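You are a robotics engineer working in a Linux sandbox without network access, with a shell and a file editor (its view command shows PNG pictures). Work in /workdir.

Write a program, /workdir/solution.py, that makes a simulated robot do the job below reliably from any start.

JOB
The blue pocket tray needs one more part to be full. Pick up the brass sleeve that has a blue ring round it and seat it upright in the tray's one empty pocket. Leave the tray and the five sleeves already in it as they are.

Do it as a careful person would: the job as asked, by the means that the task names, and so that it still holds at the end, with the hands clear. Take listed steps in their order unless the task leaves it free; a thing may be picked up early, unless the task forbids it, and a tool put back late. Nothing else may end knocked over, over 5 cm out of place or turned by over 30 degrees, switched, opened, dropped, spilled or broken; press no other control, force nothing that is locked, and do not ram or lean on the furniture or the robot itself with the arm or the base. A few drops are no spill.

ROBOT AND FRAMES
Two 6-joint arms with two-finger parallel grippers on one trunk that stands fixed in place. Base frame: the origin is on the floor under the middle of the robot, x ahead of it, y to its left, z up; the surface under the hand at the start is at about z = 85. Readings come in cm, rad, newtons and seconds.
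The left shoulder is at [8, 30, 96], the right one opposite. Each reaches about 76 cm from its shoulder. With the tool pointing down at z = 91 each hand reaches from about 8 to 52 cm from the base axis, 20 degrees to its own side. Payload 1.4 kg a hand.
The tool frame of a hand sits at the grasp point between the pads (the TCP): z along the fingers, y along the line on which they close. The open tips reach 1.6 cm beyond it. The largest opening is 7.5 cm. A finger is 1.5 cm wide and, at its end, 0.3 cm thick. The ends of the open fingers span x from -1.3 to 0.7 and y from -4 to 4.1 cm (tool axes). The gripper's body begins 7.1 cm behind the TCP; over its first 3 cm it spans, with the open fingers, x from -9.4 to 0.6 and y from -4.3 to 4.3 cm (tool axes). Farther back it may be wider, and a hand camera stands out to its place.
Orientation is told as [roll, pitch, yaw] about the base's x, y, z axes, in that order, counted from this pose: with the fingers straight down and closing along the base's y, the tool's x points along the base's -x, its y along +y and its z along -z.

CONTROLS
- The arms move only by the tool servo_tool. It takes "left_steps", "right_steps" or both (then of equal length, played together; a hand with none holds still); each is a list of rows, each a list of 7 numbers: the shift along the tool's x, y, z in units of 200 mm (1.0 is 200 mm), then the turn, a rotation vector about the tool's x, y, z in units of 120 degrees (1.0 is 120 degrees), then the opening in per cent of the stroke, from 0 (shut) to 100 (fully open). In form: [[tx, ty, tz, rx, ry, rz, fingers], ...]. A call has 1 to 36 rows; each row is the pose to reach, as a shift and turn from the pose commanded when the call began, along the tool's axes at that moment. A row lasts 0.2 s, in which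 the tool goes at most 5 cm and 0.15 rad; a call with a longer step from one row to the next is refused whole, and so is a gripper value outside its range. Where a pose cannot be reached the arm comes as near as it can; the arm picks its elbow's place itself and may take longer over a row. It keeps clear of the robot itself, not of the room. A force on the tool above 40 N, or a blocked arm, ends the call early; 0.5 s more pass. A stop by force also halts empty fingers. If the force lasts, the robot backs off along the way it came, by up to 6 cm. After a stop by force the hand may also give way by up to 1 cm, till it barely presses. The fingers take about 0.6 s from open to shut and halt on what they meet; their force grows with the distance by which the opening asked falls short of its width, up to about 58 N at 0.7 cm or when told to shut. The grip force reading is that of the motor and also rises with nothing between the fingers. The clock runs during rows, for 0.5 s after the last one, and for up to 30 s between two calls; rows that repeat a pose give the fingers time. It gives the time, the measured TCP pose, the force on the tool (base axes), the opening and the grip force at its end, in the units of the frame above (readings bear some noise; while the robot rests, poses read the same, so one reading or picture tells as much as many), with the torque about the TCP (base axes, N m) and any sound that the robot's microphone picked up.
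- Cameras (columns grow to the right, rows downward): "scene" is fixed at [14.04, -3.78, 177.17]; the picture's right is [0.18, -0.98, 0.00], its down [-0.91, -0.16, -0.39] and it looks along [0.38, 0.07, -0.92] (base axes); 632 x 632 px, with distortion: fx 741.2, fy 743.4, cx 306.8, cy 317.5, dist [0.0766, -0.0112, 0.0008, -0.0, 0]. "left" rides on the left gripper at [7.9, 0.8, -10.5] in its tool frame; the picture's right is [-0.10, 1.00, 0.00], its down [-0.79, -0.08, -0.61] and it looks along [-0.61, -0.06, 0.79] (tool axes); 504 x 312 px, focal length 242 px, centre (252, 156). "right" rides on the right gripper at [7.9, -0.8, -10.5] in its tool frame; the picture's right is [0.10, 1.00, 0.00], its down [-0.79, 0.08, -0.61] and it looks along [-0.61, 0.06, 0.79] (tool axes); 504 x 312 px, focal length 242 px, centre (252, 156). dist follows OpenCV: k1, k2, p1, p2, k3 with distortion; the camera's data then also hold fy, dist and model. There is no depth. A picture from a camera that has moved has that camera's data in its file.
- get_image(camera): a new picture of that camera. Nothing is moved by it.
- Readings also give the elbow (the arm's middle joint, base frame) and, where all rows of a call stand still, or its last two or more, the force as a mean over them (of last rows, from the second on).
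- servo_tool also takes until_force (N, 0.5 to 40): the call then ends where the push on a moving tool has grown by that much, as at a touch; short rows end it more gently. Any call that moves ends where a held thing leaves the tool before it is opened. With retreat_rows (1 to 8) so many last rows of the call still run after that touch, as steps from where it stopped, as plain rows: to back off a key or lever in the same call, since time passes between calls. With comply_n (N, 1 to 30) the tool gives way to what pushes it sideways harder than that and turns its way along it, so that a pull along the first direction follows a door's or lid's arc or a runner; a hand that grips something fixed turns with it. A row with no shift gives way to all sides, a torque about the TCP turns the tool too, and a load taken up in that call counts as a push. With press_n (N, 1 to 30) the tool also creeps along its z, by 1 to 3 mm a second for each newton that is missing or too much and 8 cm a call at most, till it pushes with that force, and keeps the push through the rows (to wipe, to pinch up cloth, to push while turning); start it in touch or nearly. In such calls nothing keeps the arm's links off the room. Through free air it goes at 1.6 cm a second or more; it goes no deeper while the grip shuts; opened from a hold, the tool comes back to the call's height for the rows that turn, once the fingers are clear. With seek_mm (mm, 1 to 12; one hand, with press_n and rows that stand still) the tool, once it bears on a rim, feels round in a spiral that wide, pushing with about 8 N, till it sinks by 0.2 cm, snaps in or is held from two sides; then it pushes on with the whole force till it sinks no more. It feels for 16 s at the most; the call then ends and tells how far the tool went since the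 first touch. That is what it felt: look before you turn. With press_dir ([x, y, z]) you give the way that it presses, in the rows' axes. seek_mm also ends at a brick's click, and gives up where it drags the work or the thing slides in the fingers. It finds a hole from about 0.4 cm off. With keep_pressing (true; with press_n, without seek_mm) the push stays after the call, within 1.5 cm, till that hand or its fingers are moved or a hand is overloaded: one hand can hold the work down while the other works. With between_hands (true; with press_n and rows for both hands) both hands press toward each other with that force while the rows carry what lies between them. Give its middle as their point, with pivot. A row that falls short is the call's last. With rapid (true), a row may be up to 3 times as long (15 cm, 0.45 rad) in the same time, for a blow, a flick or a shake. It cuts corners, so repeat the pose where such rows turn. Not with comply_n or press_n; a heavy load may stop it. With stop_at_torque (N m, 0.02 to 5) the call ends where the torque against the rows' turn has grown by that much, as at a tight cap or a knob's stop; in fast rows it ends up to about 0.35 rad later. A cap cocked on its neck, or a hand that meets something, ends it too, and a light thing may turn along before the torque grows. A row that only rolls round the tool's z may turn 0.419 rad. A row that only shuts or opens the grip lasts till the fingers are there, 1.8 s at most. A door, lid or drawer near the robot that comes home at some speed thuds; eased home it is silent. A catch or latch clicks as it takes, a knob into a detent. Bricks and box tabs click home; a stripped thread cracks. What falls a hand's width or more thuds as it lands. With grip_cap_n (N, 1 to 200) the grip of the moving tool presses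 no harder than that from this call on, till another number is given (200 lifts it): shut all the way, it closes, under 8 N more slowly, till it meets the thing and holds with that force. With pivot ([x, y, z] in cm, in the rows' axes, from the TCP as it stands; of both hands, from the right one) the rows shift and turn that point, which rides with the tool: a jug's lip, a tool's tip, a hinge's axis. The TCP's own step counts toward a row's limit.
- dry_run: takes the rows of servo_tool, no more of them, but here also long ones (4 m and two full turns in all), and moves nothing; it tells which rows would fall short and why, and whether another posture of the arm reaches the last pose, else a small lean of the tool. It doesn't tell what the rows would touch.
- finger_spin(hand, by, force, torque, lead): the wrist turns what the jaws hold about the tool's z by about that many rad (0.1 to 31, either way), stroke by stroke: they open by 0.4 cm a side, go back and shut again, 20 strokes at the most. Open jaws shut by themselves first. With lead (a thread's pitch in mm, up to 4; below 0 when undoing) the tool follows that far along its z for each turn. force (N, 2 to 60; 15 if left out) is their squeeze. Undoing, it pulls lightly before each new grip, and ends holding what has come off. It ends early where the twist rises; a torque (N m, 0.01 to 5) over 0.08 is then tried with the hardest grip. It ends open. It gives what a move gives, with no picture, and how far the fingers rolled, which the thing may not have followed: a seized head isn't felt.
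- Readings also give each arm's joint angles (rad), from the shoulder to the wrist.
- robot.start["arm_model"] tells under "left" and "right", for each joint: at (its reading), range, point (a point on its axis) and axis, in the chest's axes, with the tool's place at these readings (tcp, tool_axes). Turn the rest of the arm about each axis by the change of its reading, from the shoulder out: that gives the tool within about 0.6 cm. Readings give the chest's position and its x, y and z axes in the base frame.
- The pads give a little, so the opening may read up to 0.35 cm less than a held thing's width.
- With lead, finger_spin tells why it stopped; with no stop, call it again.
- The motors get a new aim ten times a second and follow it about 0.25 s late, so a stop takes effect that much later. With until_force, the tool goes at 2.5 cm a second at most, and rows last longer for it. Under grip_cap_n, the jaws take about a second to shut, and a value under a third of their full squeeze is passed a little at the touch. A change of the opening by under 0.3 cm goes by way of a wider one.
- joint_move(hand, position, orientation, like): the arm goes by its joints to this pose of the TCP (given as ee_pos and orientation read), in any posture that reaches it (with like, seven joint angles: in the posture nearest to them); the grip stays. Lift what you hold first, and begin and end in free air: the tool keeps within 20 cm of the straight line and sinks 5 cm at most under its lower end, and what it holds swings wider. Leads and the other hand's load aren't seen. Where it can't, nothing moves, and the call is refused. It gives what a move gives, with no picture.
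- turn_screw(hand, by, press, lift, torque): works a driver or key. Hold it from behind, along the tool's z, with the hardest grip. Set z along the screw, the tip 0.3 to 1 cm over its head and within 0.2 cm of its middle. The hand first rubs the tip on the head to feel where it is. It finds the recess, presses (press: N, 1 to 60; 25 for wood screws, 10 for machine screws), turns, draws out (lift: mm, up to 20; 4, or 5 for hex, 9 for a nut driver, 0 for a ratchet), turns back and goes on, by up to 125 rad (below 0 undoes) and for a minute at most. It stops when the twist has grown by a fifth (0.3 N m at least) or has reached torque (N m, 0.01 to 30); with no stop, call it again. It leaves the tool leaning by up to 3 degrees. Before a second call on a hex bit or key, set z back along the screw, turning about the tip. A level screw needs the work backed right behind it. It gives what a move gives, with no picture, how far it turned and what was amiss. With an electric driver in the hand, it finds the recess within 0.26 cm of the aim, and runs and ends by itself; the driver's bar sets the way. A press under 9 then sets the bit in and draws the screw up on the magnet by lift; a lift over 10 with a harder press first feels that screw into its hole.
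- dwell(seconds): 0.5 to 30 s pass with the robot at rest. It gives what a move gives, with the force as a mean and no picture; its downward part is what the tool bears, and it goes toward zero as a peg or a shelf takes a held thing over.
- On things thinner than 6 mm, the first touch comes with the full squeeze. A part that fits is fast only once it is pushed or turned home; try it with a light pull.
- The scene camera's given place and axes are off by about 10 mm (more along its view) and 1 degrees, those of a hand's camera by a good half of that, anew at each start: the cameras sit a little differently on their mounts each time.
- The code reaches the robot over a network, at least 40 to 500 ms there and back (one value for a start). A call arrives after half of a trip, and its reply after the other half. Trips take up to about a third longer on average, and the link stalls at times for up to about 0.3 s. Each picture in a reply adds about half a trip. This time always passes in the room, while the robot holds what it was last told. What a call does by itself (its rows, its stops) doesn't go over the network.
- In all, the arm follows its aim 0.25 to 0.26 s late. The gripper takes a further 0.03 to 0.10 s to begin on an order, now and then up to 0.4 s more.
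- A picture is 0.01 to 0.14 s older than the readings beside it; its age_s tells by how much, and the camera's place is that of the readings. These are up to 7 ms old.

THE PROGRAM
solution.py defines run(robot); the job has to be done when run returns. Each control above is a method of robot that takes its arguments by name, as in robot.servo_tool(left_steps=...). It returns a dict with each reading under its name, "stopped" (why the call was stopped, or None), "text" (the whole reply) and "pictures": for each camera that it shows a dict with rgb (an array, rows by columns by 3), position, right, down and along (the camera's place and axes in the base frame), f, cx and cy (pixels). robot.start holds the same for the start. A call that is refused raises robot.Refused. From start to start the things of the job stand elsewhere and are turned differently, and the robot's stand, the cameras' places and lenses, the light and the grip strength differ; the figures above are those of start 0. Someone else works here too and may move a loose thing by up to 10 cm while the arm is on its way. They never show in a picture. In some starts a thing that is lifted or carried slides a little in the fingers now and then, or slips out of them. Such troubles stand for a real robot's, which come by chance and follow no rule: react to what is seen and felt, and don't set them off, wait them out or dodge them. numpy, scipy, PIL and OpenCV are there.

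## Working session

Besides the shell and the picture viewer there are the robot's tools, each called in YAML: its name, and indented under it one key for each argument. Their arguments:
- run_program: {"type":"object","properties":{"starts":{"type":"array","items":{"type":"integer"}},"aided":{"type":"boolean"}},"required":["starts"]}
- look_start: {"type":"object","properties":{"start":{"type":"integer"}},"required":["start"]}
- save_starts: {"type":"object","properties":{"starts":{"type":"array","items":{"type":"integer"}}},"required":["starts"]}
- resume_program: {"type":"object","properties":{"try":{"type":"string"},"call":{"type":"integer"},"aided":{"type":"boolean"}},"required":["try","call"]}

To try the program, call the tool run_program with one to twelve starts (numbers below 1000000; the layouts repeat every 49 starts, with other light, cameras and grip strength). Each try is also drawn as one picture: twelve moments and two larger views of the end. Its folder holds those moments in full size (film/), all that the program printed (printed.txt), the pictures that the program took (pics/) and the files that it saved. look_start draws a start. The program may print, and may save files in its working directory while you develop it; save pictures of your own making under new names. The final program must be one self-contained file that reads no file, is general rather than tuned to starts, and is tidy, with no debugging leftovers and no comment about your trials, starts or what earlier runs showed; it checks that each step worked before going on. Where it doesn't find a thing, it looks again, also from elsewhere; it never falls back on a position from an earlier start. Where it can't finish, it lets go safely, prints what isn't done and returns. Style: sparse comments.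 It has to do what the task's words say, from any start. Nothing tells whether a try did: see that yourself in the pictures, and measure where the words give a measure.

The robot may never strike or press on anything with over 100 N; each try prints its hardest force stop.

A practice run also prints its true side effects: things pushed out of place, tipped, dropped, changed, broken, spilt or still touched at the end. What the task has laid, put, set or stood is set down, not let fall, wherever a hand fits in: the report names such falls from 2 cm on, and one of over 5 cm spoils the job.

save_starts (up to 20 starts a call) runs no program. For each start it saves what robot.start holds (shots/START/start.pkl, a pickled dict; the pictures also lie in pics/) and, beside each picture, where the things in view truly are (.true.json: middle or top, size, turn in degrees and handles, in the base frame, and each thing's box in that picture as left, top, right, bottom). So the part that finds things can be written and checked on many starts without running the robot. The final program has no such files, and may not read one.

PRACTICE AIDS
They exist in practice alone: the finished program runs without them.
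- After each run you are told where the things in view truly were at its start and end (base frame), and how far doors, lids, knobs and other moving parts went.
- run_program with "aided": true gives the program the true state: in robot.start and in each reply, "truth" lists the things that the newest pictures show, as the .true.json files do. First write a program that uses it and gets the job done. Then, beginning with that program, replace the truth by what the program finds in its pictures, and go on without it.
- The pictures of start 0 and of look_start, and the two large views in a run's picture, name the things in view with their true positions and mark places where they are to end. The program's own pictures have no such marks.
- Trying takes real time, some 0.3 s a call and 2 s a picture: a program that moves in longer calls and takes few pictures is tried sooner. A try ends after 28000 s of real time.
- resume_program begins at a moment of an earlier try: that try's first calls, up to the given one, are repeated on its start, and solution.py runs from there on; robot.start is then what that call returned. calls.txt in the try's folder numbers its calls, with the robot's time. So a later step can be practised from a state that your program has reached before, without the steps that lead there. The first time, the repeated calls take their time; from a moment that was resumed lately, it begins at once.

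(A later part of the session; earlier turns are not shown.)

run_program:
  starts: [530,528,577,498]

```text
start 530: the program ran to its end; ended at 141 s after 68 calls; force stops 0; side effects: none; picture: runs/025_start530/film.png
truly, at the start (base frame, cm): blue-ringed brass sleeve middle [77.0, -9.0, 88.2], turned -83.0 degrees; front middle pocket top [55.1, 16.4, 85.6], turned -90.0 degrees; turned brass sleeve middle [55.1, 23.9, 88.9], turned -90.0 degrees; pocket tray middle [59.0, 16.4, 85.8], turned -90.0 degrees; turned brass sleeve middle [62.9, 23.9, 88.9], turned -74.0 degrees; turned brass sleeve middle [55.1, 8.9, 88.9], turned -90.0 degrees; turned brass sleeve middle [62.9, 16.4, 88.9], turned -90.0 degrees; turned brass sleeve middle [62.9, 8.9, 88.9], turned -27.0 degrees; cleaning cloth middle [81.0, -22.0, 85.3], its own corners [[74.3, -16.1, 85.1], [74.2, -16.7, 85.3], [74.6, -16.6, 85.4], [74.9, -16.2, 85.6]], 27% lying open; offcut tin middle [76.0, -53.5, 88.0], turned -90.0 degrees; brass offcut middle [76.0, -53.5, 85.7], turned -90.0 degrees; parts scale tare button middle [72.9, -0.1, 86.9], slid to -0.0 (shut 0.0, open 0.2)
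truly, at the end (base frame, cm): blue-ringed brass sleeve middle [55.2, 16.3, 88.8], turned -33.0 degrees; front middle pocket top [55.1, 16.4, 85.6], turned -90.0 degrees; turned brass sleeve middle [55.1, 23.9, 88.9], turned -90.0 degrees; turned brass sleeve middle [62.9, 23.9, 88.9], turned -74.0 degrees; turned brass sleeve middle [55.1, 8.9, 88.9], turned -90.0 degrees; pocket tray middle [59.0, 16.4, 85.8], turned -90.0 degrees; turned brass sleeve middle [62.9, 16.4, 88.9], turned -90.0 degrees; turned brass sleeve middle [62.9, 8.9, 88.9], turned -27.0 degrees
truly, parts that move: parts scale tare button slides from 0 (shut) to 2 (open) mm: -0 at the start, -0 to -0 on the way, -0 at the end; gauge plunger slides from 0 (shut) to 52 (open) mm: -0 at the start, -0 to -0 on the way, -0 at the end; ram back button slides from 0 (shut) to 4 (open) mm: -0 at the start, -0 to -0 on the way, -0 at the end; ram out button slides from 0 (shut) to 4 (open) mm: -0 at the start, -0 to -0 on the way, -0 at the end; slide out button slides from 0 (shut) to 4 (open) mm: -0 at the start, -0 to -0 on the way, -0 at the end; feeder emergency stop slides from 0 (shut) to 8 (open) mm: 0 at the start, 0 to 0 on the way, 0 at the end; slide back button slides from 0 (shut) to 4 (open) mm: -0 at the start, -0 to -0 on the way, -0 at the end; clamp release button slides from 0 (shut) to 4 (open) mm: -0 at the start, -0 to -0 on the way, -0 at the end
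The sleeve is seated in the pocket.

start 528: the program ran to its end; ended at 168 s after 68 calls; force stops 0; side effects: none; picture: runs/025_start528/film.png
truly, at the start (base frame, cm): blue-ringed brass sleeve middle [70.0, -14.0, 88.2], turned 106.0 degrees; front middle pocket top [60.1, 11.6, 85.6], turned -90.0 degrees; turned brass sleeve middle [60.1, 19.1, 88.9], turned -90.0 degrees; turned brass sleeve middle [67.9, 19.1, 88.9], turned -74.0 degrees; pocket tray middle [64.0, 11.6, 85.8], turned -90.0 degrees; turned brass sleeve middle [60.1, 4.1, 88.9], turned -90.0 degrees; turned brass sleeve middle [67.9, 11.6, 88.9], turned -90.0 degrees; turned brass sleeve middle [67.9, 4.1, 88.9], turned -27.0 degrees
truly, at the end (base frame, cm): blue-ringed brass sleeve middle [60.2, 11.5, 88.8], turned 153.0 degrees; front middle pocket top [60.1, 11.6, 85.6], turned -90.0 degrees; turned brass sleeve middle [60.1, 19.1, 88.9], turned -90.0 degrees; turned brass sleeve middle [67.9, 19.1, 88.9], turned -74.0 degrees; pocket tray middle [64.0, 11.6, 85.8], turned -90.0 degrees; turned brass sleeve middle [60.1, 4.1, 88.9], turned -90.0 degrees; turned brass sleeve middle [67.9, 11.6, 88.9], turned -90.0 degrees
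truly, parts that move: parts scale tare button slides from 0 (shut) to 2 (open) mm: -0 at the start, -0 to -0 on the way, -0 at the end; gauge plunger slides from 0 (shut) to 52 (open) mm: -0 at the start, -0 to -0 on the way, -0 at the end; ram out button slides from 0 (shut) to 4 (open) mm: -0 at the start, -0 to -0 on the way, -0 at the end; ram back button slides from 0 (shut) to 4 (open) mm: -0 at the start, -0 to -0 on the way, -0 at the end; feeder emergency stop slides from 0 (shut) to 8 (open) mm: 0 at the start, 0 to 0 on the way, 0 at the end; slide out button slides from 0 (shut) to 4 (open) mm: -0 at the start, -0 to -0 on the way, -0 at the end; slide back button slides from 0 (shut) to 4 (open) mm: -0 at the start, -0 to -0 on the way, -0 at the end
The sleeve is seated in the pocket.

start 577: the program ran to its end; ended at 151 s after 64 calls; force stops 0; side effects: none; picture: runs/025_start577/film.png
truly, at the start (base frame, cm): blue-ringed brass sleeve middle [70.0, -14.0, 88.2], turned 106.0 degrees; front middle pocket top [60.1, 11.6, 85.6], turned -90.0 degrees; turned brass sleeve middle [60.1, 19.1, 88.9], turned -90.0 degrees; turned brass sleeve middle [67.9, 19.1, 88.9], turned -74.0 degrees; pocket tray middle [64.0, 11.6, 85.8], turned -90.0 degrees; turned brass sleeve middle [60.1, 4.1, 88.9], turned -90.0 degrees; turned brass sleeve middle [67.9, 11.6, 88.9], turned -90.0 degrees; turned brass sleeve middle [67.9, 4.1, 88.9], turned -27.0 degrees
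truly, at the end (base frame, cm): blue-ringed brass sleeve middle [60.2, 11.4, 88.8], turned 153.0 degrees; front middle pocket top [60.1, 11.6, 85.6], turned -90.0 degrees; turned brass sleeve middle [60.1, 19.1, 88.9], turned -90.0 degrees; turned brass sleeve middle [67.9, 19.1, 88.9], turned -74.0 degrees; pocket tray middle [64.0, 11.6, 85.8], turned -90.0 degrees; turned brass sleeve middle [60.1, 4.1, 88.9], turned -90.0 degrees; turned brass sleeve middle [67.9, 11.6, 88.9], turned -90.0 degrees
truly, parts that move: parts scale tare button slides from 0 (shut) to 2 (open) mm: -0 at the start, -0 to -0 on the way, -0 at the end; gauge plunger slides from 0 (shut) to 52 (open) mm: -0 at the start, -0 to -0 on the way, -0 at the end; ram out button slides from 0 (shut) to 4 (open) mm: -0 at the start, -0 to -0 on the way, -0 at the end; ram back button slides from 0 (shut) to 4 (open) mm: -0 at the start, -0 to -0 on the way, -0 at the end; feeder emergency stop slides from 0 (shut) to 8 (open) mm: 0 at the start, 0 to 0 on the way, 0 at the end; slide out button slides from 0 (shut) to 4 (open) mm: -0 at the start, -0 to -0 on the way, -0 at the end; counter reset button slides from 0 (shut) to 4 (open) mm: -0 at the start, -0 to -0 on the way, -0 at the end; clamp release button slides from 0 (shut) to 4 (open) mm: -0 at the start, -0 to -0 on the way, -0 at the end
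The sleeve is seated in the pocket.

start 498: the program ran to its end; ended at 128 s after 70 calls; force stops 0; side effects: none; picture: runs/025_start498/film.png
truly, at the start (base frame, cm): blue-ringed brass sleeve middle [53.1, -13.3, 88.2], turned 168.0 degrees; front middle pocket top [55.1, 19.6, 85.6], turned -90.0 degrees; turned brass sleeve middle [55.1, 27.1, 88.9], turned -90.0 degrees; pocket tray middle [59.0, 19.6, 85.8], turned -90.0 degrees; turned brass sleeve middle [62.9, 27.1, 88.9], turned -74.0 degrees; turned brass sleeve middle [55.1, 12.1, 88.9], turned -90.0 degrees; turned brass sleeve middle [62.9, 19.6, 88.9], turned -90.0 degrees; turned brass sleeve middle [62.9, 12.1, 88.9], turned -27.0 degrees; offcut tin middle [76.0, -48.5, 88.0], turned -90.0 degrees; brass offcut middle [76.0, -48.5, 85.7], turned -90.0 degrees; parts scale tare button middle [72.9, 3.1, 86.9], slid to -0.0 (shut 0.0, open 0.2); cleaning cloth middle [81.0, -17.0, 85.3], its own corners [[74.3, -11.1, 85.1], [74.2, -11.7, 85.3], [74.6, -11.6, 85.4], [74.9, -11.2, 85.6]], 27% lying open
truly, at the end (base frame, cm): blue-ringed brass sleeve middle [55.2, 19.5, 88.8], turned -147.0 degrees; front middle pocket top [55.1, 19.6, 85.6], turned -90.0 degrees; turned brass sleeve middle [55.1, 27.1, 88.9], turned -90.0 degrees; turned brass sleeve middle [55.1, 12.1, 88.9], turned -90.0 degrees; pocket tray middle [59.0, 19.6, 85.8], turned -90.0 degrees; turned brass sleeve middle [62.9, 27.1, 88.9], turned -74.0 degrees; turned brass sleeve middle [62.9, 19.6, 88.9], turned -90.0 degrees; turned brass sleeve middle [62.9, 12.1, 88.9], turned -27.0 degrees
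truly, parts that move: parts scale tare button slides from 0 (shut) to 2 (open) mm: -0 at the start, -0 to -0 on the way, -0 at the end; gauge plunger slides from 0 (shut) to 52 (open) mm: -0 at the start, -0 to -0 on the way, -0 at the end; ram back button slides from 0 (shut) to 4 (open) mm: -0 at the start, -0 to -0 on the way, -0 at the end; slide back button slides from 0 (shut) to 4 (open) mm: -0 at the start, -0 to -0 on the way, -0 at the end
The sleeve is seated in the pocket.
```

```bash
cd /workdir; ls; ls dev; ls runs | tail -20; wc -l dev/p*.py; cat dev/build.sh
```

```text
__pycache__
dev
pics
runs
shots
solution.py
start0
aided.py
base.py
build.sh
ev.py
exp1.py
exp2.py
exp3.py
fing0.py
fing1.py
fing2.py
good1_debug.py
kin.py
lib.py
list.py
lm.py
m0.png
m1.png
m2.png
m3.png
mont.py
p1_motion.py
p2_vision.py
p3_models.py
p4_find.py
p5_hand.py
p6_job.py
p9_debug.py
rect.py
s1.py
show.py
sub.py
summ.py
t1.py
t10.py
t11.py
t12.py
t13.py
t14.py
t15.py
t2.py
t3.py
t4.py
t5.py
t6.py
t7.py
t8.py
t9.py
v.png
v1.py
v2.py
v3.py
v4.py
zoom.py
018_start529
018_start530
018_start531
018_start533
018_start534
018_start535
018_start536
018_start538
018_start558
018_start577
019_start530
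020_start530
021_start530
022_start530
023_start149
024_start530
025_start498
025_start528
025_start530
025_start577
  166 dev/p1_motion.py
  179 dev/p2_vision.py
  105 dev/p3_models.py
  101 dev/p4_find.py
  190 dev/p5_hand.py
  294 dev/p6_job.py
   56 dev/p9_debug.py
 1091 total
#!/bin/bash
cd /workdir
cat dev/p1_motion.py dev/p2_vision.py dev/p3_models.py dev/p4_find.py dev/p5_hand.py dev/p6_job.py > solution.py
[ "$1" = debug ] && cat dev/p9_debug.py $2 >> solution.py
python3 -m pyflakes solution.py 2>/dev/null; python3 -m py_compile solution.py && wc -l solution.py
```

```bash
cd /workdir; cat dev/p1_motion.py dev/p5_hand.py
```

```text
import copy
from collections import namedtuple
from contextlib import suppress
from functools import partial

import cv2
import numpy as np
from scipy.spatial.transform import Rotation as Rot

UP = np.array([0., 0., 1.])
DOWN = np.diag([-1., 1., -1.])
JOINTS = [0, 1, 3, 4, 5, 6]
SAG = np.array([0, .63, .70, 5.2, 3.4, 3.4]) * 1e-3      # rad per cm of lever, under the sleeve's weight
FRICTION = np.array([4.5, 12, 9.5, 6.5, 6, 4.5]) * 1e-3  # rad by which a moving joint trails
ELBOW_MIN = .58
OPENING = 7.5


class Trouble(Exception):
    """A step did not work; the job starts over from a new look."""


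def unit(v):
    return v / np.linalg.norm(v, axis=-1, keepdims=True)


def flat(v):
    return np.array([v[0], v[1], 0.])


def turn(w):
    return cv2.Rodrigues(np.asarray(w, float))[0]


def rotvec(R):
    return Rot.from_matrix(R).as_rotvec()


def tool_axes(yaw, tilt):
    return turn(yaw * UP) @ turn([0, -tilt, 0]) @ DOWN


class Arm:
    """Moves one soft arm, commanding it ahead of its sag and friction."""

    def __init__(self, robot, side):
        self.robot, self.side, self.reading = robot, side, robot.start
        model = robot.start['arm_model'][side]
        chest = np.array(robot.start['chest position'])
        axes = np.array(robot.start['chest axes']).T
        self.zero = np.array(model['at'])[JOINTS]
        self.points = np.array(model['point'])[JOINTS] @ axes.T + chest
        self.axes = unit(np.array(model['axis'])[JOINTS] @ axes.T)
        self.tcp0 = axes @ model['tcp'] + chest
        self.tool0 = Rot.from_matrix(axes @ np.array(model['tool_axes']).T).as_matrix()
        self.low, self.high = (np.array(model['range'])[JOINTS] + [.05, -.05]).T
        self.low[2] = ELBOW_MIN
        self.base = flat(self.points[0])
        self.command = self.pose
        self.bias = np.zeros((2, 6))
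        self.load, self.width = 0, OPENING
        self.stopped = self.blocked = False

    @property
    def q(self):
        return np.array(self.reading[self.side + '_joint angles'])[JOINTS]

    @property
    def pose(self):
        R = Rot.from_euler('xyz', self.reading[self.side + '_orientation']).as_matrix() @ DOWN
        return np.array(self.reading[self.side + '_ee_pos']), R

    @property
    def gap(self):
        return self.reading[self.side + '_grip_width']

    def forward(self, q):
        R, t, points, axes = np.eye(3), np.zeros(3), [], []
        for point, axis, angle in zip(self.points, self.axes, q - self.zero):
            points.append(R @ point + t)
            axes.append(R @ axis)
            R = R @ turn(axis * angle)
            t = points[-1] - R @ point
        p = R @ self.tcp0 + t
        return p, R @ self.tool0, np.hstack([np.cross(axes, p - np.array(points)), axes]).T

    def inverse(self, p, R, q=None):
        """Joint angles that come nearest to a pose, and how far off they leave it (cm)."""
        q = np.clip(self.q if q is None else q, self.low, self.high)
        weight = np.array([1, 1, 1, 20, 20, 20.])
        for _ in range(25):
            here, axes, J = self.forward(q)
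            miss = weight * np.r_[p - here, rotvec(R @ axes.T)]
            J = weight[:, None] * J
            for _ in range(2):
                step = np.linalg.solve(J.T @ J + .1 * np.eye(6), J.T @ miss)
                J = J * ~((q <= self.low) & (step < 0) | (q >= self.high) & (step > 0))
            if np.abs(step).max() < 1e-4:
                break
            q = np.clip(q + step * min(1, .3 / np.abs(step).max()), self.low, self.high)
        return q, np.linalg.norm(miss)

    def bearing(self, p):
        return np.arctan2(p[1] - self.base[1], p[0] - self.base[0])

    def move(self, *poses, step=2., load=None, width=None, learn=True, relax=False):
        """Go through the poses in eased straight lines, taking up or giving off load on the way."""
        path, last, q = [], self.pose, self.q
        for p, R in poses:
            shift, w = p - last[0], rotvec(R @ last[1].T)
            before, q = q, self.inverse(p, R, q)[0]
            rate = .03 + .05 * np.clip(min(q[2], before[2]) - ELBOW_MIN, 0, 1)
            n = int(max(np.linalg.norm(shift) / step, np.linalg.norm(w) / .07, np.abs(q - before).max() / rate)) + 2
            path += [(last[0] + shift * s, turn(w * s) @ last[1]) for s in np.sin(np.arange(1, n + 1) / n * np.pi / 2) ** 2]
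            last = p, R
        if load is None:
            load = self.load
        path += path[-1:] * (int(np.ceil(6 * abs(load - self.load))) - len(path))
        q, way, commands = self.q, np.zeros(6), []
        for k, pose in enumerate(path):
            before, q = q, self.inverse(*pose, q)[0]
            way = np.clip(way + (q - before) / .002, -1, 1)
            share = self.load + np.clip(load - self.load, -(k + 1) / 6, (k + 1) / 6)
            lead = share * (SAG * self.forward(q)[2][2] + self.bias[1]) + self.bias[0]
            commands.append(self.forward(q + lead + FRICTION * way)[:2])
        commands.append(commands[-1])
        if relax:       # once there, friction bears a part of the load
            way[1:4] = np.maximum(way[1:4], .3)
            commands += [self.forward(q + lead + FRICTION * way)[:2]] * 2
        self.load = load
        self.play(commands, width)
        if learn:
            self.bias[load] += .4 * np.clip(q - self.q, -.015, .015)

    def fingers(self, width):
        self.play([self.command] * 4, width)

    def play(self, commands, width=None):
        if width is not None:
            self.width = width
        dense, last = [], self.command
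        for p, R in commands:
            shift, w = p - last[0], rotvec(R @ last[1].T)
            n = int(max(np.linalg.norm(shift) / 4.5, np.linalg.norm(w) / .14)) + 1
            dense += [(last[0] + shift * k / n, turn(w * k / n) @ last[1]) for k in range(1, n + 1)]
            last = p, R
        for first in range(0, len(dense), 36):
            p0, R0 = self.command
            part = dense[first:first + 36]
            rows = [np.r_[R0.T @ (p - p0) / 20, rotvec(R0.T @ R) / np.radians(120),
                          100 * self.width / OPENING].tolist() for p, R in part]
            self.reading = self.robot.servo_tool(**{self.side + '_steps': rows})
            self.command = part[-1]
            if self.reading['stopped']:
                self.command, self.stopped = self.pose, True
                self.blocked |= 'blocked' in self.reading['stopped']
                raise Trouble(self.reading['stopped'])

    def resync(self):
        """After a stop the commanded pose is unknown; command a known one."""
        p, R = self.pose
        self.stopped, self.bias = False, np.zeros((2, 6))
        self.reading = self.robot.joint_move(hand=self.side, position=p.tolist(),
                                             orientation=Rot.from_matrix(R @ DOWN).as_euler('xyz').tolist(),
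                                             like=self.reading[self.side + '_joint angles'])
        self.command = p, R


CARRY, OVER = 3.2, STOCK[1] + 2.7
YIELD_MAX = .235        # rad; a hand that lags its command much more counts as blocked
LENS = np.array([7.9, 0, -10.5])
HAND = np.vstack([FINGER, FINGER * [1, -1, 1], LENS + np.mgrid[-1:2:2, -3:4:3, -2:3:4].reshape(3, -1).T,
                  np.mgrid[-9:2:5, -4:5:4, -25:-6:4.5].reshape(3, -1).T])


def heading(R):
    return np.arctan2(-R[0, 1], R[1, 1])


def lean(pose):
    return np.degrees(np.arccos(min(pose[1][2, 2], 1)))


def behind(pose, distance):
    return pose[0] - distance * pose[1][:, 2], pose[1]


def grasp(foot, yaw, tilt):
    """Tool pose on an upright sleeve; a flat hand grips higher, to keep its camera off the bench."""
    R = tool_axes(yaw, tilt)
    return foot + max(4.3, 2 - (R @ LENS)[2]) * UP - np.clip(3 * (tilt - .8), 0, 1.2) * unit(flat(R[:, 2])), R


def crowding(tools, tray):
    """Cost of tool poses that bring the open hand close to the sleeves in the tray."""
    off = local(tray.pose, np.vstack([world(tool, HAND) for tool in tools]))[:, None] - tray.model.filled
    room = np.hypot(*np.maximum([np.linalg.norm(off[..., :2], axis=2) - STOCK[0], off[..., 2] - STOCK[1]], 0))
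    return 8 * max(3.5 - room.min(), 0) ** 2


class Hand(Arm):
    """An arm with its camera, which is calibrated on the fingers and levelled on what stands upright."""

    def __init__(self, robot, side):
        super().__init__(robot, side)
        self.nominal = self.mount = relative(self.pose, camera_pose(robot.start['pictures'][side]))
        self.mount_share = 0.
        self.skew = np.eye(3)
        self.seen_from = self.pose
        self.held = self.origin = None
        self.parked = False

    @property
    def tool(self):
        p, R = self.pose
        return p, R @ self.skew

    @property
    def deflection(self):
        """Angle by which the hand lags its command under the sleeve's whole weight."""
        _, R, J = self.forward(self.q)
        return np.linalg.norm(J[3:] @ (SAG * J[2]) - R @ rotvec(self.skew))

    def go(self, *poses, **options):
        self.parked = False
        relax = self.holding and self.deflection > YIELD_MAX - .03
        self.move(*[(p, R @ self.skew.T) for p, R in poses], relax=relax, **options)
        if self.held is not None and not self.holding:
            raise Trouble('the sleeve has slipped out of the fingers')

    def shift(self, by, **options):
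        p, R = self.tool
        self.go((p + by, R), **options)

    def strain(self, pose):
        """Cost of a pose that stretches the elbow or is out of reach."""
        q, miss = self.inverse(pose[0], pose[1] @ self.skew.T)
        return 200 * max(.95 - q[2], 0) ** 2 + 100 * miss

    def travel(self, pose, width=OPENING):
        """Go to a pose by way of a safe height."""
        p, R = self.tool
        rise = [(p + (BENCH + 13 - p[2]) * UP, R)] if p[2] < BENCH + 12 else []
        self.go(*rise, pose, step=3, width=width)

    def park(self):
        if not self.parked:
            self.travel((self.base + [25, 1.5 * np.sign(self.base[1]), BENCH + 16], tool_axes(0, .5)))
            self.parked = True

    def hover(self, foot, yaw):
        """Take a good view of a place from above and behind it."""
        for k in range(20):
            R = tool_axes(yaw, .38 + .04 * k)
            pose = foot + 13.5 * UP - (7 + k) * unit(flat(R[:, 2])), R
            if self.strain(pose) < 1:
                break
        self.travel(pose)

    def calibrate(self, picture):
        view, origin = View(picture, self.nominal), (np.zeros(3), np.eye(3))
        spread = np.diag([.7, .4, .7, .01, .01, .01])
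        pose = search(view, fingers_model, origin, spread, (12, 12, 6, 6, 6, 3, 3, 1.5))
        pose, share = refine(view, fingers_model, pose, spread, origin)
        if share > max(self.mount_share, .5):
            self.mount, self.mount_share = relative(pose, self.nominal), share

    def look(self):
        """A new view from the hand's camera, with the fingers masked."""
        picture = self.robot.get_image(camera=self.side)['pictures'][self.side]
        if self.gap > OPENING - .1 and self.mount_share < .85:
            self.calibrate(picture)
        p, R = compose(camera_pose(picture), relative(self.nominal, (np.zeros(3), np.eye(3))))
        self.seen_from = p, R @ self.skew
        finger = np.vstack([FINGER, [[-6, 3.75, -8], [1, 5.8, -8]]]) - [0, (OPENING - self.gap) / 2, 0]
        view = View(picture, compose(self.seen_from, self.mount))
        return view.without(*[world(self.seen_from, finger * [1, side, 1]) for side in (1, -1)])

    def level(self, found, gain=1.):
        """Correct the tool's tilt by something that stands upright; gives its corrected fit."""
        seen = relative(self.seen_from, found.pose)
        p, R = self.seen_from
        fix = turn(gain * R.T @ np.cross(found.pose[1][:, 2], UP))
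        self.skew, self.seen_from = self.skew @ fix, (p, R @ fix)
        return found._replace(pose=compose(self.seen_from, seen))

    def check_hold(self, sunk=False):
        """Measure how the sleeve sits in the fingers; gives the view with the sleeve masked."""
        if not self.holding:
            raise Trouble('the sleeve is not in the fingers')
        view = self.look()
        found = track_sleeve(view, compose(self.seen_from, self.held), sunk)
        if not found:
            raise Trouble('the sleeve is not seen in the fingers')
        self.held = relative(self.seen_from, found.pose)
        return view.without(world(found.pose, np.vstack([arc(z * UP, RADIUS, 24)[:, 0] for z in (0, HEIGHT)])))

    @property
    def holding(self):
        return self.held is not None and abs(self.gap - 2 * RADIUS) < .8

    @property
    def foot(self):
        return world(self.tool, self.held[0])

    @property
    def grip_height(self):
        return -self.held[0] @ self.held[1][:, 2]

    def carrying(self, foot, yaw):
        """Tool pose that holds the sleeve upright with its foot at a place."""
        R = self.tool[1]
        R = turn(np.cross(R @ self.held[1][:, 2], UP)) @ R
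        R = turn((yaw - heading(R)) * UP) @ R
        return foot - R @ self.held[0], R

    def inward(self):
        """Shift that bends a stretched elbow."""
        return np.clip(20 * (1 - self.q[2]), 0, 8) * unit(self.base - flat(self.foot))

    def lift(self, aside=0):
        self.shift(CARRY * UP + aside, load=1, step=.8)
        self.check_hold()

    def stand(self, spot):
        yaw = self.bearing(spot)
        self.go(self.carrying(spot + CARRY * UP, yaw))
        with suppress(Trouble):
            self.check_hold()
        self.go(self.carrying(spot + 1.3 * UP, yaw), step=.8)
        self.set_down(self.foot[2] - spot[2], OPENING)

    def slide(self, spot):
        """Draw the sleeve along the bench, which bears most of its weight."""
        for place in (self.foot + self.inward(), (self.foot + self.inward() + spot) / 2, spot):
            self.go(self.carrying(flat(place) + self.foot[2] * UP, self.bearing(place)), step=.8, load=.25, learn=False)
            self.check_hold()
        self.release(OPENING)

    def set_down(self, height, width):
        """Lower the sleeve till the hand is held back by it, and let go."""
        for drop in (height + .6, .9, .9, .9):
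            aim = self.tool[0][2] - drop
            self.shift(-drop * UP, step=.5, learn=False)
            if self.tool[0][2] > aim + .45:
                break
        self.release(width)

    def release(self, width):
        self.shift(-.1 * UP, load=0, learn=False)
        self.fingers(width)
        self.held = None
        self.withdraw()

    def withdraw(self):
        self.shift(5 * unit(UP - self.tool[1][:, 2]), step=1, load=0)
```

```bash
cd /workdir; cat dev/p6_job.py; cat dev/p9_debug.py
```

```text
TILTS = np.radians(np.arange(35, 73, 3.7))


def in_tray(tray, point, margin=0.):
    return (np.abs(local(tray.pose, point) - tray.model.middle)[:2] < np.add(PLATE, margin)).all()


class Job:
    def __init__(self, robot):
        self.robot = robot
        self.hands = [Hand(robot, side) for side in ('left', 'right')]
        self.tray = self.scene = self.scene_tray = None
        self.stagings = 0

    @property
    def flattest(self):
        """Largest tilt at which to seat the sleeve; it grows when standing it nearer has not helped."""
        return .85 + .13 * self.stagings

    def step(self):
        """Look at the pocket and, unless the sleeve is seated, bring the sleeve nearer to that."""
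        self.tray = self.tray or self.search_tray()
        placer = min(self.hands, key=lambda hand: np.linalg.norm(flat(self.tray.pose[0]) - hand.base))
        sleeve = self.inspect(placer)
        if sleeve and in_tray(self.tray, sleeve.pose[0], -1):
            off = local(self.tray.pose, sleeve.pose[0]) - self.tray.model.slots
            if np.linalg.norm(off, axis=1).min() < .8 and lean(sleeve.pose) < 6:
                return True
            self.pick(placer, sleeve.pose, self.facing_tray(placer), 6.8)
            placer.lift()
            self.seat(placer)
            return False
        hand, yaw, sleeve = self.search_sleeve(placer)
        tilt = self.pick(hand, sleeve, yaw)
        if hand is placer and tilt < self.flattest and (self.stagings or hand.deflection < YIELD_MAX + .02):
            hand.lift(hand.inward())
            self.seat(hand)
        else:
            self.stage(hand, placer)
        return False

    def park(self, but=None):
        for hand in self.hands:
            if hand is not but:
                hand.park()

    def facing_tray(self, hand):
        yaws = heading(self.tray.pose[1]) + np.arange(4) * np.pi / 2
        return yaws[np.cos(yaws - hand.bearing(self.tray.pose[0])).argmax()]

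    def survey(self):
        """Look for the tray with the scene camera; gives the feet of the sleeves that it shows."""
        self.park()
        self.scene = View(self.robot.get_image(camera='scene')['pictures']['scene'])
        rims, scores = find_rims(self.scene)
        self.scene_tray = find_tray(self.scene, rims, scores, .015)
        return rims[scores > 1]

    def lookouts(self):
        """Views of the bench from each hand in turn."""
        for hand in self.hands:
            inward = -np.sign(hand.base[1])
            for yaw, reach, tilt in ((.3, 28, .3), (.8, 32, .3), (.5, 42, .5), (-.3, 28, .3)):
                R = tool_axes(inward * yaw, tilt)
                hand.travel((hand.base + reach * unit(flat(R[:, 2])) + (BENCH + 18) * UP, R))
                yield hand.look()
            hand.park()

    def search_tray(self):
        self.survey()
        if self.scene_tray:
            return self.scene_tray
        for view in self.lookouts():
            tray = best_fit([find_tray(view, *find_rims(view, BENCH + off), .05) for off in (-2, 0, 2)])
            if tray:
                return tray
        raise Trouble('the tray is not found')

    def inspect(self, hand):
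        """Measure the tray from above its pocket; gives the sleeve if that shows too."""
        self.park(but=hand)
        for _ in range(2):
            aim = self.tray.pose[0]
            hand.hover(aim, self.facing_tray(hand))
            view = hand.look()
            self.tray = track_tray(view, self.tray)
            if not self.tray:
                raise Trouble('the tray is not where it was seen')
            if np.linalg.norm(self.tray.pose[0] - aim) < 5:
                break
        sleeve = track_sleeve(view, self.tray.pose, True) or find_sleeve(view, True)
        seen = sleeve and relative(self.tray.pose, sleeve.pose)
        self.tray = hand.level(self.tray)
        return sleeve and sleeve._replace(pose=compose(self.tray.pose, seen))

    def candidates(self):
        """Places where the sleeve may stand: first by the scene camera, then by the hands."""
        before = self.scene_tray
        rims = self.survey()
        tray = self.scene_tray
        if tray:
            if before and np.linalg.norm(flat(tray.pose[0] - before.pose[0])) > 1.5:
                raise Trouble('the tray has been moved')
            rims = rims + flat(world(self.tray.pose, self.tray.model.middle) - world(tray.pose, tray.model.middle))
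        yield from sorted([rim for rim in rims if not in_tray(self.tray, rim)], key=np.linalg.norm)[:2]
        for view in self.lookouts():
            found = find_sleeve(view)
            if found:
                yield flat(found.pose[0]) + BENCH * UP

    def search_sleeve(self, placer):
        """Bring the best hand over the ringed sleeve; gives that hand, its heading and the sleeve's pose."""
        for foot in self.candidates():
            for _ in range(3):
                bonus = 25 * (1 + self.stagings)
                plans = [(cost - bonus * (hand is placer and tilt < self.flattest - .03), hand, yaw)
                         for hand in self.hands for cost, yaw, tilt in [self.plan(hand, foot)]]
                cost, hand, yaw = min(plans, key=lambda plan: plan[0])
                if cost > 400:
                    break
                self.park(but=hand)
                hand.hover(foot, yaw)
                view = hand.look()
                found = track_sleeve(view, (foot, np.eye(3))) or find_sleeve(view)
                if not found:
                    break
                aim, foot = foot, hand.level(found, .8).pose[0]
                if np.linalg.norm(flat(foot - aim)) < 4:
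                    return hand, yaw, (foot, np.eye(3))
        raise Trouble('no upright ringed sleeve is found within reach')

    def plan(self, hand, foot, yaws=None):
        """Cost, heading and tilt of the easiest grasp that keeps clear of the tray."""
        bearing, best = hand.bearing(foot), (np.inf, 0, 0)
        for yaw in yaws or bearing + np.array([0, .2, -.2, .45, -.45]):
            for tilt in TILTS:
                pose = grasp(foot, yaw, tilt)
                cost = 57 * (tilt - TILTS[0]) + 15 * abs(yaw - bearing)
                if cost > best[0]:
                    break
                cost += hand.strain(pose) + crowding([behind(pose, d) for d in (0, 3, 6)], self.tray)
                best = min(best, (cost, yaw, tilt))
        return best

    def pick(self, hand, sleeve, yaw, width=OPENING):
        """Close in on the sleeve step by step and grip it; gives the hand's tilt."""
        on_bench = width == OPENING
        tilt = self.plan(hand, sleeve[0], [yaw])[2]
        for gap, tolerance in ((7, 1.2), (4, .5), (1.8, .4), (0, .4)):
            if gap == 4:
                tilt = self.plan(hand, sleeve[0], [yaw])[2]
            for _ in range(3):
                hand.go(behind(compose(sleeve, grasp(0 * UP, yaw, tilt)), gap), step=.6 + .2 * gap, width=width)
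                found = track_sleeve(hand.look(), sleeve, not on_bench)
                if not found or np.linalg.norm(found.pose[0] - sleeve[0]) > 2.5:
                    raise Trouble('the sleeve is no longer where it was seen')
                t, R = hand.level(found, .6 * on_bench).pose
                sleeve = t, np.eye(3) if on_bench else turn(np.cross(UP, R[:, 2]))
                miss = local(hand.seen_from, behind(compose(sleeve, grasp(0 * UP, yaw, tilt)), gap)[0])
                if np.linalg.norm(miss * [.7, 1, .7]) < tolerance:
                    break
            else:
                if abs(miss[1]) > 2 * tolerance or np.linalg.norm(miss) > 3 * tolerance:
                    raise Trouble('the hand does not get to the sleeve')
        hand.held = relative(hand.seen_from, sleeve)
        if on_bench or hand.origin is None:
            hand.origin = sleeve[0]
        hand.fingers(0)
        hand.check_hold(not on_bench)
        return tilt

    def brightness(self, points):
        """What the scene camera shows at a grid of bench points, given from the pocket."""
        pixels = self.scene.project(world((self.scene_tray or self.tray).pose, points))
        return cv2.remap(self.scene.light, pixels.astype('f4'), None, cv2.INTER_LINEAR)

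    def front_edge(self, side):
        """Where the bench ends, beside the tray and counted from the pocket."""
        grid = np.mgrid[2:-14:-.25, 13:33:.25, -FLOOR:0].T[0] * [1, side, 1] + [0, self.tray.model.middle[1], 0]
        light = cv2.blur(self.brightness(grid), (1, 7))
        steps = np.abs(light[:, 3:] - light[:, :-3]) > .08
        steps[:, -1] = True
        return min(grid[0, int(np.median(steps.argmax(1))) + 1, 0], -3)

    def spare_spot(self, hand, placer):
        """Bare bench beside the tray, where the placing hand can take the sleeve well."""
        tray, options = self.tray, []
        sleeve = local(tray.pose, hand.foot)
        side = np.sign(sleeve[1])
        edge = self.front_edge(side)
        spots = np.array([[edge + x, tray.model.middle[1] + side * y, -FLOOR]
                          for x in (6, 8, 11, 14) for y in (18, 20, 23, 26)])
        rings = np.array([arc(spot, 4.5, 24)[:, 0] for spot in spots])
        light = self.brightness(rings)
        cluttered = (np.abs(light - np.median(light)) > .35) & (np.linalg.norm((rings - sleeve)[..., :2], axis=2) > 7.5)
        for spot, margin, clutter in zip(world(tray.pose, spots), spots[:, 0] - edge, cluttered.sum(1)):
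            spot[2] = hand.origin[2]
            pose = hand.carrying(spot, hand.bearing(spot))
            cost = self.plan(placer, spot, [placer.bearing(spot)])[0] + hand.strain(pose) + crowding([pose], tray)
            options.append((cost + 10 * clutter - min(margin, 8), spot))
        return min(options, key=lambda option: option[0])[1]

    def stage(self, hand, placer):
        """Stand the sleeve nearer, for a new grip."""
        spot = self.spare_spot(hand, placer)
        if hand.deflection < YIELD_MAX and not hand.blocked:
            hand.lift(hand.inward())
            hand.stand(spot)
        else:
            hand.slide(spot)
        self.stagings += 1

    def seat(self, hand):
        """Carry the sleeve over the pocket and lower it in, correcting by sight at each height."""
        yaw, pocket = self.facing_tray(hand), self.tray.pose[0]
        if not in_tray(self.tray, hand.foot):
            gate = local(self.tray.pose, hand.foot)
            gate[:2] *= min(1, 18 / np.linalg.norm(gate[:2]))
            half = (yaw + heading(hand.tool[1])) / 2
            hand.go(*[hand.carrying(world(self.tray.pose, np.r_[gate[:2], z]), half) for z in (CARRY, OVER)])
            hand.check_hold()
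            if hand.grip_height > HEIGHT - .2:
                raise Trouble('the sleeve has slid too far in the fingers')
            hand.go(hand.carrying(pocket + OVER * UP, yaw))
            self.sight(hand)
            self.align(hand, OVER * UP, .9)
        self.align(hand, 4.5 * UP, .5)
        aim = np.array([-.12, 0, 0]) @ turn(yaw * UP).T @ self.tray.pose[1]     # pressed, the hand yields forward
        for _ in range(5):
            self.align(hand, aim + (WALL + .7) * UP, .15)
            hand.go(hand.carrying(world(self.tray.pose, aim + .3 * UP), yaw), step=.4, learn=False)
            off = self.sight(hand, True)
            if off[2] < .8 and np.linalg.norm(off[:2]) < .6:
                return hand.set_down(max(off[2], 0), 6.3)
            aim = np.clip(aim - .3 * flat(off), -.25, .25)
        raise Trouble('the sleeve does not go into the pocket')

    def sight(self, hand, sunk=False):
        """Where the held sleeve's foot is, from the pocket's floor."""
        found = track_tray(hand.check_hold(sunk), self.tray)
        if not found:
            raise Trouble('the tray is not where it was seen')
        self.tray = hand.level(found)
        return local(self.tray.pose, world(hand.seen_from, hand.held[0]))

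    def align(self, hand, aim, tolerance):
        miss = local(self.tray.pose, hand.foot) - aim
        for _ in range(5):
            if abs(miss[2]) < .35 + .2 * aim[2] and np.linalg.norm(miss[:2]) < tolerance:
                return
            hand.go(hand.carrying(world(self.tray.pose, aim), self.facing_tray(hand)), step=.4 + .1 * aim[2])
            miss = self.sight(hand) - aim
        if np.linalg.norm(miss[:2]) > 2 * tolerance:
            raise Trouble('the sleeve does not line up with the pocket')

    def recover(self):
        """Stand a held sleeve on the bench, and get the hands clear."""
        for hand in self.hands:
            if hand.holding and in_tray(self.tray, hand.foot, 5):
                high = (hand.origin[2] + FLOOR + OVER) * UP
                hand.go(hand.carrying(flat(hand.foot) + high, heading(hand.tool[1])), step=1, load=1)
                hand.go(hand.carrying(flat(hand.origin) + high, hand.bearing(hand.origin)))
                hand.stand(hand.origin)
            elif hand.holding:
                hand.set_down(max(hand.foot[2] - hand.origin[2], 0), OPENING)
            elif not hand.parked:
                hand.held, hand.load = None, 0
                if .5 < hand.gap < 6:
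                    hand.fingers(hand.gap + 1)
                hand.withdraw()
            if hand.stopped:
                hand.resync()
            hand.park()


def run(robot):
    job, troubled = Job(robot), False
    for _ in range(10):
        try:
            if troubled:
                job.recover()
            troubled = False
            if job.step():
                job.park()
                print('The sleeve is seated in the pocket.')
                return
        except (Trouble, robot.Refused) as trouble:
            print('Starting over:', trouble)
            troubled = True
    with suppress(Trouble, robot.Refused):
        job.recover()
    print('Not done: the ringed sleeve is not seated in the tray.')


import pickle as _pk, time as _tm, traceback as _tb
_LOG, _T = [], open('trace.txt', 'w')
_cur = {}
np.set_printoptions(precision=2, suppress=True, linewidth=200)
def _p(*a): print(*a, file=_T, flush=True)
def _fit(name):
    f = globals()[name]
    def g(view, *a, **k):
        r = f(view, *a, **k)
        if _LOG: _LOG[-1]['fits'].append((name, (view.position, view.axes), r and (r.pose, r.share, r.tint, getattr(r.model, 'middle', None))))
        _p('     ', name, r and f'{r.pose[0]} lean {lean(r.pose):.1f} yaw {np.degrees(heading(r.pose[1])):.0f} {r.share:.2f}/{r.tint:.2f}')
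        return r
    globals()[name] = g
for _n in ('find_tray', 'track_tray', 'track_sleeve', 'find_sleeve'): _fit(_n)
def _meth(cls, name, show=None):
    f = getattr(cls, name)
    def g(self, *a, **k):
        if not show: _p('==', name, *[getattr(x, 'side', x) for x in a if not isinstance(x, tuple)])
        r = f(self, *a, **k)
        if show: show(self, r, a, k)
        return r
    setattr(cls, name, g)
for _n in ('step', 'inspect', 'search_sleeve', 'pick', 'stage', 'seat', 'recover'): _meth(Job, _n)
for _n in ('set_down', 'slide', 'lift'): _meth(Hand, _n)
_meth(Job, 'sight', lambda s, r, a, k: _p('      off', r, 'held', a[0].held[0], 'lean %.1f' % lean(compose(a[0].tool, a[0].held))))
_meth(Hand, 'calibrate', lambda s, r, a, k: _p('      mount', s.mount[0] - s.nominal[0], round(s.mount_share, 2)))
_meth(Arm, 'move', lambda s, r, a, k: _p(f"  mv {s.side[0]} t{s.reading['t']:.0f}", a[-1][0], 'tilt %.0f' % np.degrees(np.arccos(-a[-1][1][2, 2])), 'err', s.pose[0] - a[-1][0],
      'rot %.1f' % np.degrees(np.linalg.norm(rotvec(s.pose[1] @ a[-1][1].T))), 'q3 %.2f' % s.q[2], 'w', s.gap, 'L%d' % s.load, 'd%.3f' % s.deflection, 'skew', np.degrees(rotvec(s.skew)).round(0)))
class _Robot:
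    def __init__(self, robot):
        self.r, self.Refused, self.start, self.n = robot, robot.Refused, dict(robot.start), 0
        if 'left' not in self.start.get('pictures', {}) or 'right' not in self.start['pictures']:
            self.start['pictures'] = {s: robot.get_image(camera=s)['pictures'][s] for s in ('left', 'right')}
        self.last = self.start
    def __getattr__(self, name):
        def call(**k):
            self.n += 1
            try: r = getattr(self.r, name)(**k)
            except self.Refused as e: _p('REFUSED', name, e); raise
            if name == 'get_image':
                _LOG.append(dict(cam=k['camera'], pic=r['pictures'][k['camera']], reading=self.last, truth=r.get('truth'), fits=[], call=self.n))
                tr = [(x['centre'], x['tilt']) for x in r.get('truth') or [] if x['name'].startswith('blue')]
                _p(f'    #{len(_LOG) - 1} c{self.n}', k['camera'], *tr)
            else:
                self.last = r
                if r['stopped'] or 'sound' in r['text'] or 'heard' in r['text']: _p('  !!', self.n, r['stopped'], [l for l in r['text'].split('\n') if 'sound' in l or 'heard' in l])
            return r
        return call
_run = run
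def run(robot):
    r = _Robot(robot)
    try: _run(r)
    except BaseException: _p(_tb.format_exc()); print('CRASH')
    finally: _pk.dump((r.start, _LOG), open('log.pkl', 'wb'))
```

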